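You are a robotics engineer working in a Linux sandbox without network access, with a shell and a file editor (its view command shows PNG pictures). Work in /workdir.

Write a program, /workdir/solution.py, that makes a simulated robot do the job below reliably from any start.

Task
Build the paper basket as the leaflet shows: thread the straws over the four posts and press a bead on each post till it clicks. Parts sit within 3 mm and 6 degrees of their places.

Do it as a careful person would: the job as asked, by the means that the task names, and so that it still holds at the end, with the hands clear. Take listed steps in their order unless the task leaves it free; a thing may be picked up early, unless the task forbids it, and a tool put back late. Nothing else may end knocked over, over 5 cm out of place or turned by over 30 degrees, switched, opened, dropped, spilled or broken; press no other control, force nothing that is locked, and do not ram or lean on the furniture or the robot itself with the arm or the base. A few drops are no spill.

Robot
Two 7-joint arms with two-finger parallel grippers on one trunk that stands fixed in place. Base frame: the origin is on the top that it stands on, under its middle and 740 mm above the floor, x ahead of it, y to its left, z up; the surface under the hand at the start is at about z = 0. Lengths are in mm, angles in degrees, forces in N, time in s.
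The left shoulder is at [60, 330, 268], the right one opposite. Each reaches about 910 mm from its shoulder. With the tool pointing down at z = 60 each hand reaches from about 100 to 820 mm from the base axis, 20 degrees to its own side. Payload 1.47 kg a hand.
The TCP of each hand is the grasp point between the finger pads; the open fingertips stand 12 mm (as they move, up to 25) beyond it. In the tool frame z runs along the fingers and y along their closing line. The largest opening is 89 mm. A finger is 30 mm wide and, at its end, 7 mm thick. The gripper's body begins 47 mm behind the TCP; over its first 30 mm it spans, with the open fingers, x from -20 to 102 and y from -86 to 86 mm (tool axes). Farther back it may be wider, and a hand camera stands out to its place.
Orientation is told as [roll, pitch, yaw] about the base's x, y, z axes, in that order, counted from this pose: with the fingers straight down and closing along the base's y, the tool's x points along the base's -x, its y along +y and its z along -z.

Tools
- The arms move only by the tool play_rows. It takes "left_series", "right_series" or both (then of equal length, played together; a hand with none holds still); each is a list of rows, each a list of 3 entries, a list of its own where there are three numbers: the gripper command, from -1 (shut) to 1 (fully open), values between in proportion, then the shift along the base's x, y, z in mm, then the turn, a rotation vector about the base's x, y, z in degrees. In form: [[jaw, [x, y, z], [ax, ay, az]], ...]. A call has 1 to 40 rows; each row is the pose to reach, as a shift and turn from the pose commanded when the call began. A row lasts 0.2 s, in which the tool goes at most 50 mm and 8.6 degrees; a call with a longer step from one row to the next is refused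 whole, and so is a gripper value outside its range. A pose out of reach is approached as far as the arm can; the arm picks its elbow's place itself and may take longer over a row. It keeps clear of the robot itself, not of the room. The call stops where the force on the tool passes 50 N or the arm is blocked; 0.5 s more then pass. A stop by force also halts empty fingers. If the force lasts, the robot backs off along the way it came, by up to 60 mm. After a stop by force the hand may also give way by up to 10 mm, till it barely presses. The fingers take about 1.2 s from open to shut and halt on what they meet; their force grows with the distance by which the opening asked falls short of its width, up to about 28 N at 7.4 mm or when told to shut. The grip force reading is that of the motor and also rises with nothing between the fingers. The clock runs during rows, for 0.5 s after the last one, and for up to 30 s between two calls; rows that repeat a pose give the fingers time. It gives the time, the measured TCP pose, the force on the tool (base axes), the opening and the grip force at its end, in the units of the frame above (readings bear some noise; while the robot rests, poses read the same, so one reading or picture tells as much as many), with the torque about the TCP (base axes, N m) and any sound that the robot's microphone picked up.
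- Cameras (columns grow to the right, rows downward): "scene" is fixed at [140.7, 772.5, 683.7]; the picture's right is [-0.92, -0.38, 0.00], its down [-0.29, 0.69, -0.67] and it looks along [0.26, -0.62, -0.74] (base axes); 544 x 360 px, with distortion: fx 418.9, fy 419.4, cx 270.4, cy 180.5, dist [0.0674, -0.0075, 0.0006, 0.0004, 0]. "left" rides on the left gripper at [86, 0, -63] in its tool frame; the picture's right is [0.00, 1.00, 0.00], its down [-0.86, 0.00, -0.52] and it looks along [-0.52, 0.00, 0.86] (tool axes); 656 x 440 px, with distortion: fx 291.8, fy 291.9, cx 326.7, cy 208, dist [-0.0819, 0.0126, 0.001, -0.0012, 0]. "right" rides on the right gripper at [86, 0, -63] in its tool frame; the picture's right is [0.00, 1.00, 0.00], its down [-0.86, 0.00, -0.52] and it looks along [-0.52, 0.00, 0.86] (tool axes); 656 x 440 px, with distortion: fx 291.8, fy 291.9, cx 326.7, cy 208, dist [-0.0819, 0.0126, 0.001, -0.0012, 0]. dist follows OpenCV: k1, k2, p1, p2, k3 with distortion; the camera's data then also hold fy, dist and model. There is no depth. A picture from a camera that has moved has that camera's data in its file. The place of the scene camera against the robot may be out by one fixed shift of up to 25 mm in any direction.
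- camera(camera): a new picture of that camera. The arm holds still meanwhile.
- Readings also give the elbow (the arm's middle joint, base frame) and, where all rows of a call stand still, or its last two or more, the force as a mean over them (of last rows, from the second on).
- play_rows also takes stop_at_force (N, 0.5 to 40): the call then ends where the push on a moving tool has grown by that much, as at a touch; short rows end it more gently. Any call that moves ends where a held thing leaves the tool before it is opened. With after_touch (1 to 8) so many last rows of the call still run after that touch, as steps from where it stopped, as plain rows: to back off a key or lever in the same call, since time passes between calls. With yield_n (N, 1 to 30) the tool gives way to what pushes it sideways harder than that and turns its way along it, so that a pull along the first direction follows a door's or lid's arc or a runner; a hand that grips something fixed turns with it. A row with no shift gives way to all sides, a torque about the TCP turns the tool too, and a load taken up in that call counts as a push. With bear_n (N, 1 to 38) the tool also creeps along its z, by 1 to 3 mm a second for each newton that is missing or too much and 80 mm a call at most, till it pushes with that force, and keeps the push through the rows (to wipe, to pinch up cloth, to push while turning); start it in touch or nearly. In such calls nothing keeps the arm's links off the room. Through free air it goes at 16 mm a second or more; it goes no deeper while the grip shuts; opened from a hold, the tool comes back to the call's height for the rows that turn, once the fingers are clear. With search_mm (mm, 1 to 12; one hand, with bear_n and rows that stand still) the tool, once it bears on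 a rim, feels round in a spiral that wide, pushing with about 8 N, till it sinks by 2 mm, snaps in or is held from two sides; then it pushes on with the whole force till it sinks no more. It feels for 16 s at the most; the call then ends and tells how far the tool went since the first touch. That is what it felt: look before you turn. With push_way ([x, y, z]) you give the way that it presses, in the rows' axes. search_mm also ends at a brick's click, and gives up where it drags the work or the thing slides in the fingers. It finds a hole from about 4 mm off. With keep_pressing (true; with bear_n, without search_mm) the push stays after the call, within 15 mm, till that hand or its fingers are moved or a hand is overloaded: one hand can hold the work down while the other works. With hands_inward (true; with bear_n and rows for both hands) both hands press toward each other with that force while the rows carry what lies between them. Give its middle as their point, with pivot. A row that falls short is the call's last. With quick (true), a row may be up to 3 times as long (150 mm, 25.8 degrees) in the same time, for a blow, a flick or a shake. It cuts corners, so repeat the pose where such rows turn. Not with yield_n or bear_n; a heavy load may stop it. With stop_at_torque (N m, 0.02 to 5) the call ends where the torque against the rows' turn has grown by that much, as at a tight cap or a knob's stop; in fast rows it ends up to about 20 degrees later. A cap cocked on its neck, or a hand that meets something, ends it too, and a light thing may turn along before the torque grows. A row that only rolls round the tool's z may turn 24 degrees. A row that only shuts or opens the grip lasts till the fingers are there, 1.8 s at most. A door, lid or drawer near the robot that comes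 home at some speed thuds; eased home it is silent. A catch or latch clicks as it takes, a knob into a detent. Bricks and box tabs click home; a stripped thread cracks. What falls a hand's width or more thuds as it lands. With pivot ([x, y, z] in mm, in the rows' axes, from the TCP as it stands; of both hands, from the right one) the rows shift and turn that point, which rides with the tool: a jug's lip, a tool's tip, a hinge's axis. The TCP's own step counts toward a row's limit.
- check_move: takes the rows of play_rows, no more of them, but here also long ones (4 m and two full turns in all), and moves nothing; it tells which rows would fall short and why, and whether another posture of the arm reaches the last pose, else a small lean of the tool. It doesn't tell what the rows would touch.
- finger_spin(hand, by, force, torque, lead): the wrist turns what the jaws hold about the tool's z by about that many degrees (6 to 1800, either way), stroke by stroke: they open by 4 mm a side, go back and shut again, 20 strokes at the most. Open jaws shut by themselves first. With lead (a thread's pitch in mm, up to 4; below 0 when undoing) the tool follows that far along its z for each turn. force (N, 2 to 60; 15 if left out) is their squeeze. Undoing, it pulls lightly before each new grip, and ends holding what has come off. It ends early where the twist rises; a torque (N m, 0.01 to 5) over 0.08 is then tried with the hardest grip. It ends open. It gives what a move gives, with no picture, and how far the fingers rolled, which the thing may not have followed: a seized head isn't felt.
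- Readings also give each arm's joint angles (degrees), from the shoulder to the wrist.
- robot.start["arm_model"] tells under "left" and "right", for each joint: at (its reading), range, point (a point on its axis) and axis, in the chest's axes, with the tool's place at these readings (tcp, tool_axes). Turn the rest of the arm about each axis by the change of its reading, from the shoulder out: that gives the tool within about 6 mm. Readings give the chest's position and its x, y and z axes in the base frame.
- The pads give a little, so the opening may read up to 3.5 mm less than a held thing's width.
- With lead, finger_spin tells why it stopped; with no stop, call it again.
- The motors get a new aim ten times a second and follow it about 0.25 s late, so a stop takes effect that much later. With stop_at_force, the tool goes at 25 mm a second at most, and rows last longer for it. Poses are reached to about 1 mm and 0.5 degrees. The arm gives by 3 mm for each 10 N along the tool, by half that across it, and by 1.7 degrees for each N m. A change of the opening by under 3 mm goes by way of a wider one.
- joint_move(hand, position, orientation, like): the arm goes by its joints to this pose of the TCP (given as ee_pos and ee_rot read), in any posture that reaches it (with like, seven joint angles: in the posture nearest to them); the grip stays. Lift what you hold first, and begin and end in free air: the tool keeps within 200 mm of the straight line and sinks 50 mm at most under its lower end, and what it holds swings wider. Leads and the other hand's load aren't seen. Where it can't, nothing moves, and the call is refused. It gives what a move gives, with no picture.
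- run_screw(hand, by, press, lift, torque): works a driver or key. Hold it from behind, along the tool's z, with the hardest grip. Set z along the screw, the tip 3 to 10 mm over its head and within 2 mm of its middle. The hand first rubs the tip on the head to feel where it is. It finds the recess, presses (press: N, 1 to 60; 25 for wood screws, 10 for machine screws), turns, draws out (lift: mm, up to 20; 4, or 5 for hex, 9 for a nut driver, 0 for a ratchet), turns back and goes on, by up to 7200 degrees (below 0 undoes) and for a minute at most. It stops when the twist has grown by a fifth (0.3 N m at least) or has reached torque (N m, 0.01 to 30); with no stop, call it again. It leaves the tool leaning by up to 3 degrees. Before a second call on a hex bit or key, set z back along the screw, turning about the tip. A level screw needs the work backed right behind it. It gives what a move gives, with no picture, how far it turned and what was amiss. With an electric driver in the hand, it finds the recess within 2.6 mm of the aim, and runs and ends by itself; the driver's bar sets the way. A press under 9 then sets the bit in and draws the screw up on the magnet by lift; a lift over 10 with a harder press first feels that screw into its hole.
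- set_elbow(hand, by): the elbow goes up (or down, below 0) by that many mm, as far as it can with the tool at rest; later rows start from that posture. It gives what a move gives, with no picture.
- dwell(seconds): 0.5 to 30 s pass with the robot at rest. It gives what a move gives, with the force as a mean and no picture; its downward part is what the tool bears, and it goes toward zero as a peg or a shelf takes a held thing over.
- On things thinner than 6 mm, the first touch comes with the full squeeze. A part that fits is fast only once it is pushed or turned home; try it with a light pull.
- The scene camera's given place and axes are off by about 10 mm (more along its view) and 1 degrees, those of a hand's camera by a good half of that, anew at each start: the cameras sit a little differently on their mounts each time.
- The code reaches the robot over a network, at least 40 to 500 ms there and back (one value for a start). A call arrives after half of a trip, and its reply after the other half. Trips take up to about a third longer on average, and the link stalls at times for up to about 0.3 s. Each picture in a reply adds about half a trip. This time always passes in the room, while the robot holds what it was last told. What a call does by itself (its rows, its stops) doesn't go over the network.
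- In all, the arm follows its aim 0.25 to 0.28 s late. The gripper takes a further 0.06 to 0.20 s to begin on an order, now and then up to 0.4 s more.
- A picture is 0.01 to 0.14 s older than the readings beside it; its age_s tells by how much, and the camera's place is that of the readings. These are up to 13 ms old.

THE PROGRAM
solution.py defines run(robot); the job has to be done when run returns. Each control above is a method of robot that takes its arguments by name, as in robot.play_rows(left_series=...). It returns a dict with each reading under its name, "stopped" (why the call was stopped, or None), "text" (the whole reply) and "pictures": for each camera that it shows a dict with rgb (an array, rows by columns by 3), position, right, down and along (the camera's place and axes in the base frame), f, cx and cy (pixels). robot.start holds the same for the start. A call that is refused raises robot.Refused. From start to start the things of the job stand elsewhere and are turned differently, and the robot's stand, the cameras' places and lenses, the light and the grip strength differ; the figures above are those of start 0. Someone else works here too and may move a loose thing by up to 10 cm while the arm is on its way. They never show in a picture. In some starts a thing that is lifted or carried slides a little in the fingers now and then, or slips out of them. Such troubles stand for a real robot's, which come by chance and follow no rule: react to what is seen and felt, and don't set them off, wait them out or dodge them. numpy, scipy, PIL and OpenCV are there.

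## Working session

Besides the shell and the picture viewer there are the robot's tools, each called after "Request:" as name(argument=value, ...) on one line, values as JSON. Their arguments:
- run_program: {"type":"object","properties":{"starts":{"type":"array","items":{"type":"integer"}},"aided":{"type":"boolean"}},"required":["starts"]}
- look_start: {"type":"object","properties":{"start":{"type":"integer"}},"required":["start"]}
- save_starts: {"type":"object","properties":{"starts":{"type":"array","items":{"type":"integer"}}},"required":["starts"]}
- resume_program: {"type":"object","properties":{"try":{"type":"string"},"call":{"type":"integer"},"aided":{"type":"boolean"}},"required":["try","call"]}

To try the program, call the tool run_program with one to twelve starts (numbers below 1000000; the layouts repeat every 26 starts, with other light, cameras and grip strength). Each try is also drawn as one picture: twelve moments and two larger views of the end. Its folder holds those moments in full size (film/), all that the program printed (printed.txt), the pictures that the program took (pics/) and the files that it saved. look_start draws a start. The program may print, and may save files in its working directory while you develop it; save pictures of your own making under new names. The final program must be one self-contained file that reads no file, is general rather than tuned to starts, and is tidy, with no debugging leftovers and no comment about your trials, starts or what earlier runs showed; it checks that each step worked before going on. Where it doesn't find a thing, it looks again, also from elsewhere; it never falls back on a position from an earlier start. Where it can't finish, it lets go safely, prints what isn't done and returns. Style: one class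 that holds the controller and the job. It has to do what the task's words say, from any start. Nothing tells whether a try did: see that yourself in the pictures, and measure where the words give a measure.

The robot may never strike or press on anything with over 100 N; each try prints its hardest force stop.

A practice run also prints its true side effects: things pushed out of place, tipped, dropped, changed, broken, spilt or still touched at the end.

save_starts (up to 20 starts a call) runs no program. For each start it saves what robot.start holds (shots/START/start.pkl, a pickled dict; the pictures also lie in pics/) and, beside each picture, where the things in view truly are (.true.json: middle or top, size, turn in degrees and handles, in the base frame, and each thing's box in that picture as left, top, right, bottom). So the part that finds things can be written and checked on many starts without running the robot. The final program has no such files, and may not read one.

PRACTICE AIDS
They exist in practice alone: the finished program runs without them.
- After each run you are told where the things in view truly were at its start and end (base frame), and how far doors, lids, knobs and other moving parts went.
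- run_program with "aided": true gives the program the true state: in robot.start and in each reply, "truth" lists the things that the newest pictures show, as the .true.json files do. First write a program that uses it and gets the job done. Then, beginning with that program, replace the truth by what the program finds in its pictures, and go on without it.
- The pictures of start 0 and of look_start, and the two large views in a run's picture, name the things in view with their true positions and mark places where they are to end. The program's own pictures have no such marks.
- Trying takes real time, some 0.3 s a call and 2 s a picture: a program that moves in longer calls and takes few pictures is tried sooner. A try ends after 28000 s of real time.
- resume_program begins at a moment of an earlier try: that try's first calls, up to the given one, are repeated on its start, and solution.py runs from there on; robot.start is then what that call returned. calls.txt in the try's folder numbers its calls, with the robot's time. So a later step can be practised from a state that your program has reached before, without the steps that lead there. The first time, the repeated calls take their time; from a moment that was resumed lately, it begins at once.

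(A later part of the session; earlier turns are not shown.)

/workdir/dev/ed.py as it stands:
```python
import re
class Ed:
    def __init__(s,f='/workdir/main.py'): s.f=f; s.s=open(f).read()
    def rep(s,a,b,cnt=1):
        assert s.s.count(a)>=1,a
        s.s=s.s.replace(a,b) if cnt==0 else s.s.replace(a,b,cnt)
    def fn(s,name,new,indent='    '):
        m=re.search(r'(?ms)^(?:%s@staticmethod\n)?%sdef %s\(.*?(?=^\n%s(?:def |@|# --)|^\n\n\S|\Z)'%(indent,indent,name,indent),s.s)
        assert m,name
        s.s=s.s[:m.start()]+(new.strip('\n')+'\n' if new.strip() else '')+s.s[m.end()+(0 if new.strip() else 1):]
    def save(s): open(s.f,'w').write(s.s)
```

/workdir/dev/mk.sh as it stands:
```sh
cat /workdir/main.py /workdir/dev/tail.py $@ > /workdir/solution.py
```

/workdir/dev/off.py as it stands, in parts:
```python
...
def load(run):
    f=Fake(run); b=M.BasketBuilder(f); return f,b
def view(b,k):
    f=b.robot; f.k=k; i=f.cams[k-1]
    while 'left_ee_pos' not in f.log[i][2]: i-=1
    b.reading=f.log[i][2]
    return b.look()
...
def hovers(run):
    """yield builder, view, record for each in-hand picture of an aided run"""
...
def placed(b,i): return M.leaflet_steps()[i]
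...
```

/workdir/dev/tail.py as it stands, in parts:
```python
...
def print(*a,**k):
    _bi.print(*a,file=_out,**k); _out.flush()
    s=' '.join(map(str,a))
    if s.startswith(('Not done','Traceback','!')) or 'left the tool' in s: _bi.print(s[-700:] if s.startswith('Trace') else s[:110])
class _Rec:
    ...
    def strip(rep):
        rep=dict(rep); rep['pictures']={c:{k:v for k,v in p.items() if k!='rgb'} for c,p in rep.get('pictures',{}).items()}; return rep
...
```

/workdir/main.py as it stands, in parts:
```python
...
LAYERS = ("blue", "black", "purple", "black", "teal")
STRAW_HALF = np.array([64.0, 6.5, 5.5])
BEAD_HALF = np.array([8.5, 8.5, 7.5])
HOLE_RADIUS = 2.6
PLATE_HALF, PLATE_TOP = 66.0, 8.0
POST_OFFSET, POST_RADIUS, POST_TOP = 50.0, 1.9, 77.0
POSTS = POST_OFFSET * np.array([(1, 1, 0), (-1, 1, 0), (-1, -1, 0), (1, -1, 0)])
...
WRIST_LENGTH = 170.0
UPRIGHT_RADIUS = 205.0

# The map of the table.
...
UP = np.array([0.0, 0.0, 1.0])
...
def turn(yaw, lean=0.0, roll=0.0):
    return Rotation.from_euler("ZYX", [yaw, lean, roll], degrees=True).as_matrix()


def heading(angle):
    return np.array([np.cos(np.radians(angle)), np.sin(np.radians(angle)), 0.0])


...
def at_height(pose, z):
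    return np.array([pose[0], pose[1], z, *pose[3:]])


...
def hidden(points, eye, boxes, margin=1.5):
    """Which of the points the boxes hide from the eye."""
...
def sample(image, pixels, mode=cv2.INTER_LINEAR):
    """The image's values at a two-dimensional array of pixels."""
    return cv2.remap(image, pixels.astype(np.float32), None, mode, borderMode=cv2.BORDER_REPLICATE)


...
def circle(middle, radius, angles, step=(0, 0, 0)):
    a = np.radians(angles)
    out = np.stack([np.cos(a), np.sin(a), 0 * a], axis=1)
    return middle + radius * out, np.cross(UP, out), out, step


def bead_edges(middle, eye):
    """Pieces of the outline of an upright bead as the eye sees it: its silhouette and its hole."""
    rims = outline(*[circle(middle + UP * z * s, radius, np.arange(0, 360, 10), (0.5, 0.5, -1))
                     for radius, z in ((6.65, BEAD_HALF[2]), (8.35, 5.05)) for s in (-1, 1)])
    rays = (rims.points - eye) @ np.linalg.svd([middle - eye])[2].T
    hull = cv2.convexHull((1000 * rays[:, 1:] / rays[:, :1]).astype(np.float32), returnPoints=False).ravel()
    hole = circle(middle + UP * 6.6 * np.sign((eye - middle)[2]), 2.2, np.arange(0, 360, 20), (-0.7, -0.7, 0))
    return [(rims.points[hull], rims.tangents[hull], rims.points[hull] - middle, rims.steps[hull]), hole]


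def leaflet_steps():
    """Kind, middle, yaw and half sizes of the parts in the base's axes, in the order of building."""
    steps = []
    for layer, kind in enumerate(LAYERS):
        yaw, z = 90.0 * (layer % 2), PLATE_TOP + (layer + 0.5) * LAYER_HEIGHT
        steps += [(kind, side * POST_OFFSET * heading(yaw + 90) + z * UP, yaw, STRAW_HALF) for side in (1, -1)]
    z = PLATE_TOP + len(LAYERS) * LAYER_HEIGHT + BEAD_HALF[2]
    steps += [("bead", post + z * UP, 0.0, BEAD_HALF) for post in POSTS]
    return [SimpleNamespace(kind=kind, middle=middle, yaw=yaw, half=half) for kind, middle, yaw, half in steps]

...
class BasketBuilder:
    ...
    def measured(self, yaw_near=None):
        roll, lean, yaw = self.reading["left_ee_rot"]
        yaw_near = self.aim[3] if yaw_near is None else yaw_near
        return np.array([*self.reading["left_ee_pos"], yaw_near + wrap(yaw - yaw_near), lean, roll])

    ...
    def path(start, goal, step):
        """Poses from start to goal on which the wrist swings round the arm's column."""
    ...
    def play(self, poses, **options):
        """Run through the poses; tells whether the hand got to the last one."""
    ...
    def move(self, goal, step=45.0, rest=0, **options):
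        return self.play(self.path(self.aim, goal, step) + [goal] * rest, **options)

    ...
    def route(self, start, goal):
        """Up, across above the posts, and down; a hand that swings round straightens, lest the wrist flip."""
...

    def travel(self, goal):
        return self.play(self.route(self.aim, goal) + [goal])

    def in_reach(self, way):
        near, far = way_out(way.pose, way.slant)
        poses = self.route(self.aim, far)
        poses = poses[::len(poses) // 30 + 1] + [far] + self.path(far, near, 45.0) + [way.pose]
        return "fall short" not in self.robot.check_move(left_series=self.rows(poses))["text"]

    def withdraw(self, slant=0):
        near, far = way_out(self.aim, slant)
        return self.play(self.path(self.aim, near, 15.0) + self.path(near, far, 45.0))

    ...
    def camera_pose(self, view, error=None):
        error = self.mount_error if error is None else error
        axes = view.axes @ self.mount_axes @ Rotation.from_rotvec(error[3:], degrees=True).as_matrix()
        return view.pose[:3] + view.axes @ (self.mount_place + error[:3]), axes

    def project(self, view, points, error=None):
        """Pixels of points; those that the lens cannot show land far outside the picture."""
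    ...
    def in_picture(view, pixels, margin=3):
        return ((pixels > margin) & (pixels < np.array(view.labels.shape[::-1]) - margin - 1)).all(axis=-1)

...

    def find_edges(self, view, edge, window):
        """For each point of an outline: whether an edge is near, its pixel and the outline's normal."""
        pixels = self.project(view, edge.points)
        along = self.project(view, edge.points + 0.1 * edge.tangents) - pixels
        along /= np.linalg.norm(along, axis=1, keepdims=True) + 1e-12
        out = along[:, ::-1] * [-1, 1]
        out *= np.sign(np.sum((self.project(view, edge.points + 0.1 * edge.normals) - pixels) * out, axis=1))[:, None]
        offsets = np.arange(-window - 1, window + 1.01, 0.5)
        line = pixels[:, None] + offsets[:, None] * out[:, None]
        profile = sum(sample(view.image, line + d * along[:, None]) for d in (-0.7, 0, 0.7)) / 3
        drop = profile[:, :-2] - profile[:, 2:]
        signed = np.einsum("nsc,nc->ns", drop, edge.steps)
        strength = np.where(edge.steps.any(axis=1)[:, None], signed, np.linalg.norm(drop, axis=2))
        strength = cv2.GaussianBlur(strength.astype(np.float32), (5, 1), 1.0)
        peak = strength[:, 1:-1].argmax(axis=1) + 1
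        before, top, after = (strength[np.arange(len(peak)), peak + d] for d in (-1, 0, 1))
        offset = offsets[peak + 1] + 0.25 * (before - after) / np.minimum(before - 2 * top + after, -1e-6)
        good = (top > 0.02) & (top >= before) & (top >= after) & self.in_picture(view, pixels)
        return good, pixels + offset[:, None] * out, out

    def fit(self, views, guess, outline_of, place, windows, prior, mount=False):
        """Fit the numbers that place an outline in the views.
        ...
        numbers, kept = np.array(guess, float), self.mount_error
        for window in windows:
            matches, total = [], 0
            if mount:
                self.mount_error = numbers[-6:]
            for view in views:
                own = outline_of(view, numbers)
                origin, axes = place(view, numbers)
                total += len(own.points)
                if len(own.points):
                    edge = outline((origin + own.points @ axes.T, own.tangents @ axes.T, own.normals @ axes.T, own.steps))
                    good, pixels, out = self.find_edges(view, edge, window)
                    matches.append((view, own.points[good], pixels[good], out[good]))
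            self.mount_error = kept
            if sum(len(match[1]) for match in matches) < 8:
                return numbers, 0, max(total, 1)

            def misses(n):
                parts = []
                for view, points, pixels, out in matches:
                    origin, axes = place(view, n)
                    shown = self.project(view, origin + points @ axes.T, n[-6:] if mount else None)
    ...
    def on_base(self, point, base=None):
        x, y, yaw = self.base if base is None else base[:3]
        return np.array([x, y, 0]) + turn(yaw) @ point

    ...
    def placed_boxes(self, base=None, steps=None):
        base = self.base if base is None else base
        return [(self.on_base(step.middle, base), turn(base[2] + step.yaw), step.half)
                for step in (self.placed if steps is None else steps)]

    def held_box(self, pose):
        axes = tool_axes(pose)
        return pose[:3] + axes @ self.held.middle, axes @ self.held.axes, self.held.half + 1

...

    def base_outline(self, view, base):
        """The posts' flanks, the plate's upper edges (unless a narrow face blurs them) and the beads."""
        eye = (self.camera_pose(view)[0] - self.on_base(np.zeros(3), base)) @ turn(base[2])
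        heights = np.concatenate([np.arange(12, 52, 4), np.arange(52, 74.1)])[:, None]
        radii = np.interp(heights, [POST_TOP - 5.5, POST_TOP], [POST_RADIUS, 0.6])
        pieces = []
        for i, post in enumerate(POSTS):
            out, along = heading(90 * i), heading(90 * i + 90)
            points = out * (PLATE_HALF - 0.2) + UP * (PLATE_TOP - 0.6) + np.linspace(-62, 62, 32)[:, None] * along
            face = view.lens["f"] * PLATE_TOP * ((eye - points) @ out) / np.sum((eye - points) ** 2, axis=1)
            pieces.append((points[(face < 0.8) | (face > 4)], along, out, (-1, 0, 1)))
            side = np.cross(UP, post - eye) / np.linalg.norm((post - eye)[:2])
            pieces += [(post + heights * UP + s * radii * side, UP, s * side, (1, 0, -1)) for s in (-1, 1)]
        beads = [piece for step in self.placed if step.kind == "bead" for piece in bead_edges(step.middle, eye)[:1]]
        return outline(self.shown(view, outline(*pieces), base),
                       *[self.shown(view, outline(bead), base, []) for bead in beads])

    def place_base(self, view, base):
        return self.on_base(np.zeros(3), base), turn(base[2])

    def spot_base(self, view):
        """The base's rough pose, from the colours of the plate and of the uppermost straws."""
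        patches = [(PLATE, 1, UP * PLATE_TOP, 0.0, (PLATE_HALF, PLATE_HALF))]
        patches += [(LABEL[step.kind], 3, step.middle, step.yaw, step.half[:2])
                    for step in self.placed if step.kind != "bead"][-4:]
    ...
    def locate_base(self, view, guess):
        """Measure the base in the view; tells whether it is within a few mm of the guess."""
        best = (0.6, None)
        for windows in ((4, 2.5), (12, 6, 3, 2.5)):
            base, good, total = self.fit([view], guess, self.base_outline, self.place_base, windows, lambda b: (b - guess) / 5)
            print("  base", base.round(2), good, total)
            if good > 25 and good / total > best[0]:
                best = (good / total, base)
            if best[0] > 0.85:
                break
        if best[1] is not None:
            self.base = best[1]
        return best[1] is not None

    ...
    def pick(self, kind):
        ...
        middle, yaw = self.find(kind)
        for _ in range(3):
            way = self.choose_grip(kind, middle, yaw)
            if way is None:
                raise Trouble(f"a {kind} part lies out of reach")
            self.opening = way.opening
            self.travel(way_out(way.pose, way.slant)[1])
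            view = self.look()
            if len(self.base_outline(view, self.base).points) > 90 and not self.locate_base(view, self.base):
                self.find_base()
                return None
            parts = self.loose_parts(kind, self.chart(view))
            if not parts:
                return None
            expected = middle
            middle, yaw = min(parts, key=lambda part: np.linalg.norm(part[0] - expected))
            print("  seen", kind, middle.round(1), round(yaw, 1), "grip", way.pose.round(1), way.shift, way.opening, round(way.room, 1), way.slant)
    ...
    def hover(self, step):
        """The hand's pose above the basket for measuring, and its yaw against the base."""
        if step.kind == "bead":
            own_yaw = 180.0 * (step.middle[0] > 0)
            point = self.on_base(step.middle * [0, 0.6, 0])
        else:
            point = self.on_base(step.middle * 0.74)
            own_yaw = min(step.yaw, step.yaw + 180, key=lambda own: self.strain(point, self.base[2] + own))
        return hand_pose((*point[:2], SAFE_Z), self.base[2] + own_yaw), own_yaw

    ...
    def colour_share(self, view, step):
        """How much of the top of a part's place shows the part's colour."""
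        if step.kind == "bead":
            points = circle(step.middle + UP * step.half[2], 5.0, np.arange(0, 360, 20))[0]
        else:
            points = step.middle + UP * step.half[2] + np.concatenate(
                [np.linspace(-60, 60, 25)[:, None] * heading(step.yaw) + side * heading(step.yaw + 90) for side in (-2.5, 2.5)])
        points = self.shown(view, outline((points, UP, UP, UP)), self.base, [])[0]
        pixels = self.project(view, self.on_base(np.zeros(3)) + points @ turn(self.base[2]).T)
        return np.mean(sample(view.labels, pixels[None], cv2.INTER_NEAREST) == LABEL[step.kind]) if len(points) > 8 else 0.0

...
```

```bash
cd /workdir/dev && cat > e.py <<'EOF'
from ed import Ed
e=Ed()
e.fn('outline','''
def outline(*pieces, slack=1.0):
    """An array of points, each with its tangent, outward normal, colour step across the edge and slack."""
    return np.concatenate([np.stack(np.broadcast_arrays(*piece, slack), axis=1) for piece in pieces])
''','')
e.fn('bead_edges','''
def bead_edges(middle, eye):
    """Pieces of the outline of an upright bead as the eye sees it: its silhouette and its hole."""
    rims = outline(*[circle(middle + UP * z * s, radius, np.arange(0, 360, 10))
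                     for radius, z in ((6.65, BEAD_HALF[2]), (8.35, 5.05)) for s in (-1, 1)])
    rays = (rims[:, 0] - eye) @ np.linalg.svd([middle - eye])[2].T
    hull = cv2.convexHull((1000 * rays[:, 1:] / rays[:, :1]).astype(np.float32), returnPoints=False).ravel()
    hole = circle(middle + UP * 6.6 * np.sign((eye - middle)[2]), 2.2, np.arange(0, 360, 20), (-0.7, -0.7, 0))
    return [(rims[hull, 0], rims[hull, 1], rims[hull, 0] - middle, (0.5, 0.5, -1)), hole]


def straw_edges(middle, yaw, eye):
    """The two long pieces of the silhouette of a level straw."""
    along = heading(yaw)
    out = np.cross(along, middle - eye)
    out /= np.linalg.norm(out)
    corner = turn(yaw) @ (np.sign(out @ turn(yaw)) * (STRAW_HALF - STRAW_ROUNDING) * [0, 1, 1]) + STRAW_ROUNDING * out
    return [(middle + s * corner + np.linspace(-38, 38, 9)[:, None] * along, along, s * out, (0, 0, 0)) for s in (-1, 1)]
''','')
e.rep("HOLE_RADIUS = 2.6","STRAW_ROUNDING, HOLE_RADIUS = 4.0, 2.6")
e.fn('find_edges','''
    def find_edges(self, view, edge, window):
        """For each point of an outline: whether an edge is near, its pixel and the outline's normal."""
        points, tangents, normals, steps = edge.transpose(1, 0, 2)[:4]
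        pixels = self.project(view, points)
        along = self.project(view, points + 0.1 * tangents) - pixels
        along /= np.linalg.norm(along, axis=1, keepdims=True) + 1e-12
        out = along[:, ::-1] * [-1, 1]
        out *= np.sign(np.sum((self.project(view, points + 0.1 * normals) - pixels) * out, axis=1))[:, None]
        offsets = np.arange(-window - 1, window + 1.01, 0.5)
        line = pixels[:, None] + offsets[:, None] * out[:, None]
        profile = sum(sample(view.image, line + d * along[:, None]) for d in (-0.7, 0, 0.7)) / 3
        drop = profile[:, :-2] - profile[:, 2:]
        strength = np.where(steps.any(axis=1)[:, None], np.einsum("nsc,nc->ns", drop, steps), np.linalg.norm(drop, axis=2))
        strength = cv2.GaussianBlur(strength.astype(np.float32), (5, 1), 1.0)
        peak = strength[:, 1:-1].argmax(axis=1) + 1
        before, top, after = (strength[np.arange(len(peak)), peak + d] for d in (-1, 0, 1))
        offset = offsets[peak + 1] + 0.25 * (before - after) / np.minimum(before - 2 * top + after, -1e-6)
        good = (top > 0.02) & (top >= before) & (top >= after) & self.in_picture(view, pixels)
        return good, pixels + offset[:, None] * out, out
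''')
e.rep('''                total += len(own.points)
                if len(own.points):
                    edge = outline((origin + own.points @ axes.T, own.tangents @ axes.T, own.normals @ axes.T, own.steps))
                    good, pixels, out = self.find_edges(view, edge, window)
                    matches.append((view, own.points[good], pixels[good], out[good]))
''','''                total += len(own)
                if len(own):
                    edge = np.hstack([own[:, :3] @ axes.T, own[:, 3:]])
                    edge[:, 0] += origin
                    good, pixels, out = self.find_edges(view, edge, window)
                    matches.append((view, own[good, 0], pixels[good], out[good] / np.minimum(own[good, 4, :1], max(1, 8 / window))))
''')
e.fn('shown','''
    def shown(self, view, points, base, steps=None):
        """Which of the points, given in the base's axes, the view shows."""
        points = self.on_base(np.zeros(3), base) + points @ turn(base[2]).T
        boxes = view.hand[2:] + self.placed_boxes(base, steps) + ([self.held_box(view.pose)] if self.held else [])
        return self.in_picture(view, self.project(view, points)) & ~hidden(points, self.camera_pose(view)[0], boxes)
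''')
e.fn('base_outline','''
    def base_outline(self, view, base):
        """What the view shows of the posts, the plate's edges and, with more slack, the uppermost parts."""
        eye = (self.camera_pose(view)[0] - self.on_base(np.zeros(3), base)) @ turn(base[2])
        heights = np.concatenate([np.arange(12, 52, 4), np.arange(52, 74.1)])[:, None]
        radii = np.interp(heights, [POST_TOP - 5.5, POST_TOP], [POST_RADIUS, 0.6])
        edges = []
        for i, post in enumerate(POSTS):
            out, along = heading(90 * i), heading(90 * i + 90)
            rim = out * (PLATE_HALF - 0.2) + np.linspace(-62, 62, 32)[:, None] * along
            face = view.lens["f"] * PLATE_TOP * ((eye - rim) @ out) / np.sum((eye - rim) ** 2, axis=1)
            blurred = (face > 0.8) & (face < 4)
            side = np.cross(UP, post - eye) / np.linalg.norm((post - eye)[:2])
            edges += [outline((rim[~blurred] + UP * (PLATE_TOP - 0.6), along, out, (-1, 0, 1))),
                      outline((rim[blurred] + UP * PLATE_TOP * 0.45, along, out, (-1, 0, 1)), slack=2),
                      outline(*[(post + heights * UP + s * radii * side, UP, s * side, (1, 0, -1)) for s in (-1, 1)])]
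        edges = [edge[self.shown(view, edge[:, 0], base)] for edge in [np.concatenate(edges)]]
        for step in self.placed[min(len(self.placed), 2 * len(LAYERS)) - 4:] if len(self.placed) > 4 else []:
            pieces = bead_edges(step.middle, eye)[:1] if step.kind == "bead" else straw_edges(step.middle, step.yaw, eye)
            edge = outline(*pieces, slack=2.5)
            higher = [other for other in self.placed if other.middle[2] > step.middle[2]]
            edges.append(edge[self.shown(view, edge[:, 0], base, higher)])
        return np.concatenate(edges)
''')
e.rep("len(self.base_outline(view, self.base).points) > 90","len(self.base_outline(view, self.base)) > 90")
e.rep("points = self.shown(view, outline((points, UP, UP, UP)), self.base, [])[0]","points = points[self.shown(view, points, self.base, [])]")
e.rep("point = self.on_base(step.middle * [0, 0.6, 0])","point = self.on_base(step.middle * [0.2, 0, 0])")
e.rep('''    def travel(self, goal):
        return self.play(self.route(self.aim, goal) + [goal])
''','''    def travel(self, goal):
        """Go to a pose; if the arm's posture stands in the way, it is put in order high above the table."""
        if self.play(self.route(self.aim, goal) + [goal]):
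            return True
        if self.reading["stopped"]:
            return False
        self.move(at_height(self.aim, HOME[2]))
        self.reading = self.robot.joint_move(hand="left", position=list(HOME), orientation=[0, 0, 180], like=list(HOME_JOINTS))
        print("! posture")
        self.aim, self.aim_variance = self.measured(-180), 1.0
        return self.play(self.route(self.aim, goal) + [goal])
''')
e.rep("UPRIGHT_RADIUS = 205.0","UPRIGHT_RADIUS = 205.0\nHOME, HOME_JOINTS = (340.0, 330.0, 260.0), (0, -40, 0, 146, 0, 74, 0)")
e.save()
EOF
python3 e.py
cat > t15.py <<'EOF'
from off import *
from main import *
import io,contextlib,sys
rng=np.random.default_rng(0)
for run in sys.argv[1:]:
  out=[]
  for b,v,r in hovers('/workdir/runs/'+run):
    if r.part<5 or len(out)>14: continue
    res=[]
    for off in ([0,0,0],[3,-2,1],[-2,4,-2]):
        with contextlib.redirect_stdout(io.StringIO()) as o:
            b.base=r.base; ok=b.locate_base(v,r.base+off)
        g=o.getvalue().split()[-2:]
        res.append('%s %3s/%3s'%(np.array2string(b.base-r.base,precision=1,floatmode='fixed',sign='+') if ok else 'FAIL',*g))
    out.append('%d %d '%(r.part,r.k)+'  '.join(res))
  print(run); print('\n'.join(out))
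EOF
python3 t15.py 012_start4 012_start7
```

```text
012_start4
5 25 [+0.1 +0.3 +0.1] 222/225  [+0.1 +0.3 +0.1] 222/225  [+0.1 +0.3 +0.1] 222/225
6 28 [-0.1 +0.4 +0.4] 218/225  [-0.1 +0.4 +0.4] 202/221  [-0.1 +0.4 +0.4] 219/225
7 33 [+0.1 -0.2 +0.0] 204/204  [+0.1 -0.2 +0.0] 206/206  [+0.1 -0.2 +0.0] 201/202
8 36 [+0.1 -0.7 +0.1] 190/194  [+0.2 -0.7 +0.1] 188/194  [+0.2 -0.7 +0.0] 183/192
9 39 [-0.6 +0.0 +0.1] 147/155  [-0.6 +0.0 +0.1] 147/156  [-0.6 +0.0 +0.1] 147/156
10 42 [+0.4 +0.2 -0.1] 136/148  [+0.4 +0.2 -0.0] 136/148  [+0.4 +0.2 -0.1] 136/148
11 50 [-0.0 -0.1 +0.0] 133/144  [+0.0 -0.1 -0.0] 133/144  [-0.0 -0.1 +0.0] 131/144
12 55 [-0.4 -0.3 -0.2] 172/185  [-0.4 -0.3 -0.2] 173/185  [-0.4 -0.3 -0.2] 172/185
12 57 [+0.0 -0.1 -0.3] 170/188  [+0.0 -0.1 -0.3] 170/188  [+0.0 -0.1 -0.3] 170/188
12 59 [-0.5 -0.8 -0.4] 171/189  [-0.5 -0.8 -0.4] 174/189  [-0.5 -0.8 -0.4] 173/189
12 61 [-0.4 -0.2 -0.2] 175/188  [-0.4 -0.2 -0.2] 175/188  [-0.4 -0.2 -0.2] 175/188
12 65 [-0.2 -0.5 -0.2] 176/188  [-0.3 -0.5 -0.2] 176/188  [-0.3 -0.5 -0.2] 176/188
12 67 [-0.2 -0.3 -0.3] 175/188  [-0.2 -0.3 -0.3] 175/188  [-0.2 -0.3 -0.3] 175/188
12 69 [-0.4 -0.2 -0.2] 177/188  [-0.4 -0.2 -0.2] 176/188  [-0.4 -0.2 -0.2] 176/188
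12 71 [-0.5 -0.3 -0.2] 174/187  [-0.5 -0.3 -0.2] 174/187  [-0.5 -0.3 -0.2] 174/187
012_start7
5 25 [-0.0 -0.4 -0.4] 219/224  [+0.0 -0.3 -0.4] 202/214  [-0.0 -0.4 -0.4] 219/224
6 28 [-0.1 -0.3 -0.1] 202/209  [-0.1 -0.3 -0.1] 202/210  [-0.1 -0.3 -0.1] 203/210
7 33 [+0.2 -0.2 -0.3] 197/206  [+0.2 -0.2 -0.3] 203/213  [+0.2 -0.2 -0.2] 194/205
8 36 [+0.3 -0.7 -0.3] 205/207  [+0.2 -0.7 -0.3] 207/209  [+0.3 -0.7 -0.3] 205/207
9 39 [+0.4 +0.5 -0.4] 155/158  [+0.4 +0.5 -0.4] 154/157  [+0.4 +0.5 -0.4] 154/157
10 42 [-0.2 -0.4 +0.5] 139/148  [-0.2 -0.4 +0.5] 139/148  [-0.3 -0.4 +0.5] 139/148
11 45 [+0.1 -0.2 -0.4] 137/150  [+0.1 -0.2 -0.4] 137/150  [+0.1 -0.2 -0.4] 136/150
12 50 [-0.2 +0.5 +0.2] 188/192  [-0.2 +0.5 +0.2] 188/192  [-0.2 +0.5 +0.2] 188/192
13 55 [-0.8 +0.4 +0.3] 181/192  [-0.8 +0.4 +0.3] 181/192  [-0.8 +0.4 +0.3] 181/192
```

```bash
cd /workdir && sed -i 's/best = (0.6, None)/best = (0.7, None)/' main.py && sh dev/mk.sh && python3 -c "import solution" && rm -f log.txt && cat > dev/sum.py <<'EOF'
import sys,glob,re,pickle,numpy as np
sys.path.insert(0,'/workdir')
for run in sorted(sum([glob.glob('/workdir/runs/'+a+'*') for a in sys.argv[1:]],[])):
    L=open(run+'/log.txt').read().split('\n'); part=None; ev=[]
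    for i,l in enumerate(L):
        if l.startswith('part '): part=l.split()[1]
        for key in ('left the tool','out of reach','blocked','NOT PLACED','pop','thud','Not done','Traceback','! ','hardest'):
            if key in l: ev.append('%s:%s@%d'%(part,key.strip(),i+1))
    log=pickle.load(open(run+'/log.pkl','rb'))
    J=np.array([r['left_joint angles'] for n,kw,r in log if 'left_joint angles' in r])
    print(run.split('/')[-1],'pics',sum(e[0]=='camera' for e in log),'j1',J[:,0].min(),J[:,0].max(),'j6min',J[:,5].min(),' '.join(ev[:14]))
EOF
```

```text
(no output)
```

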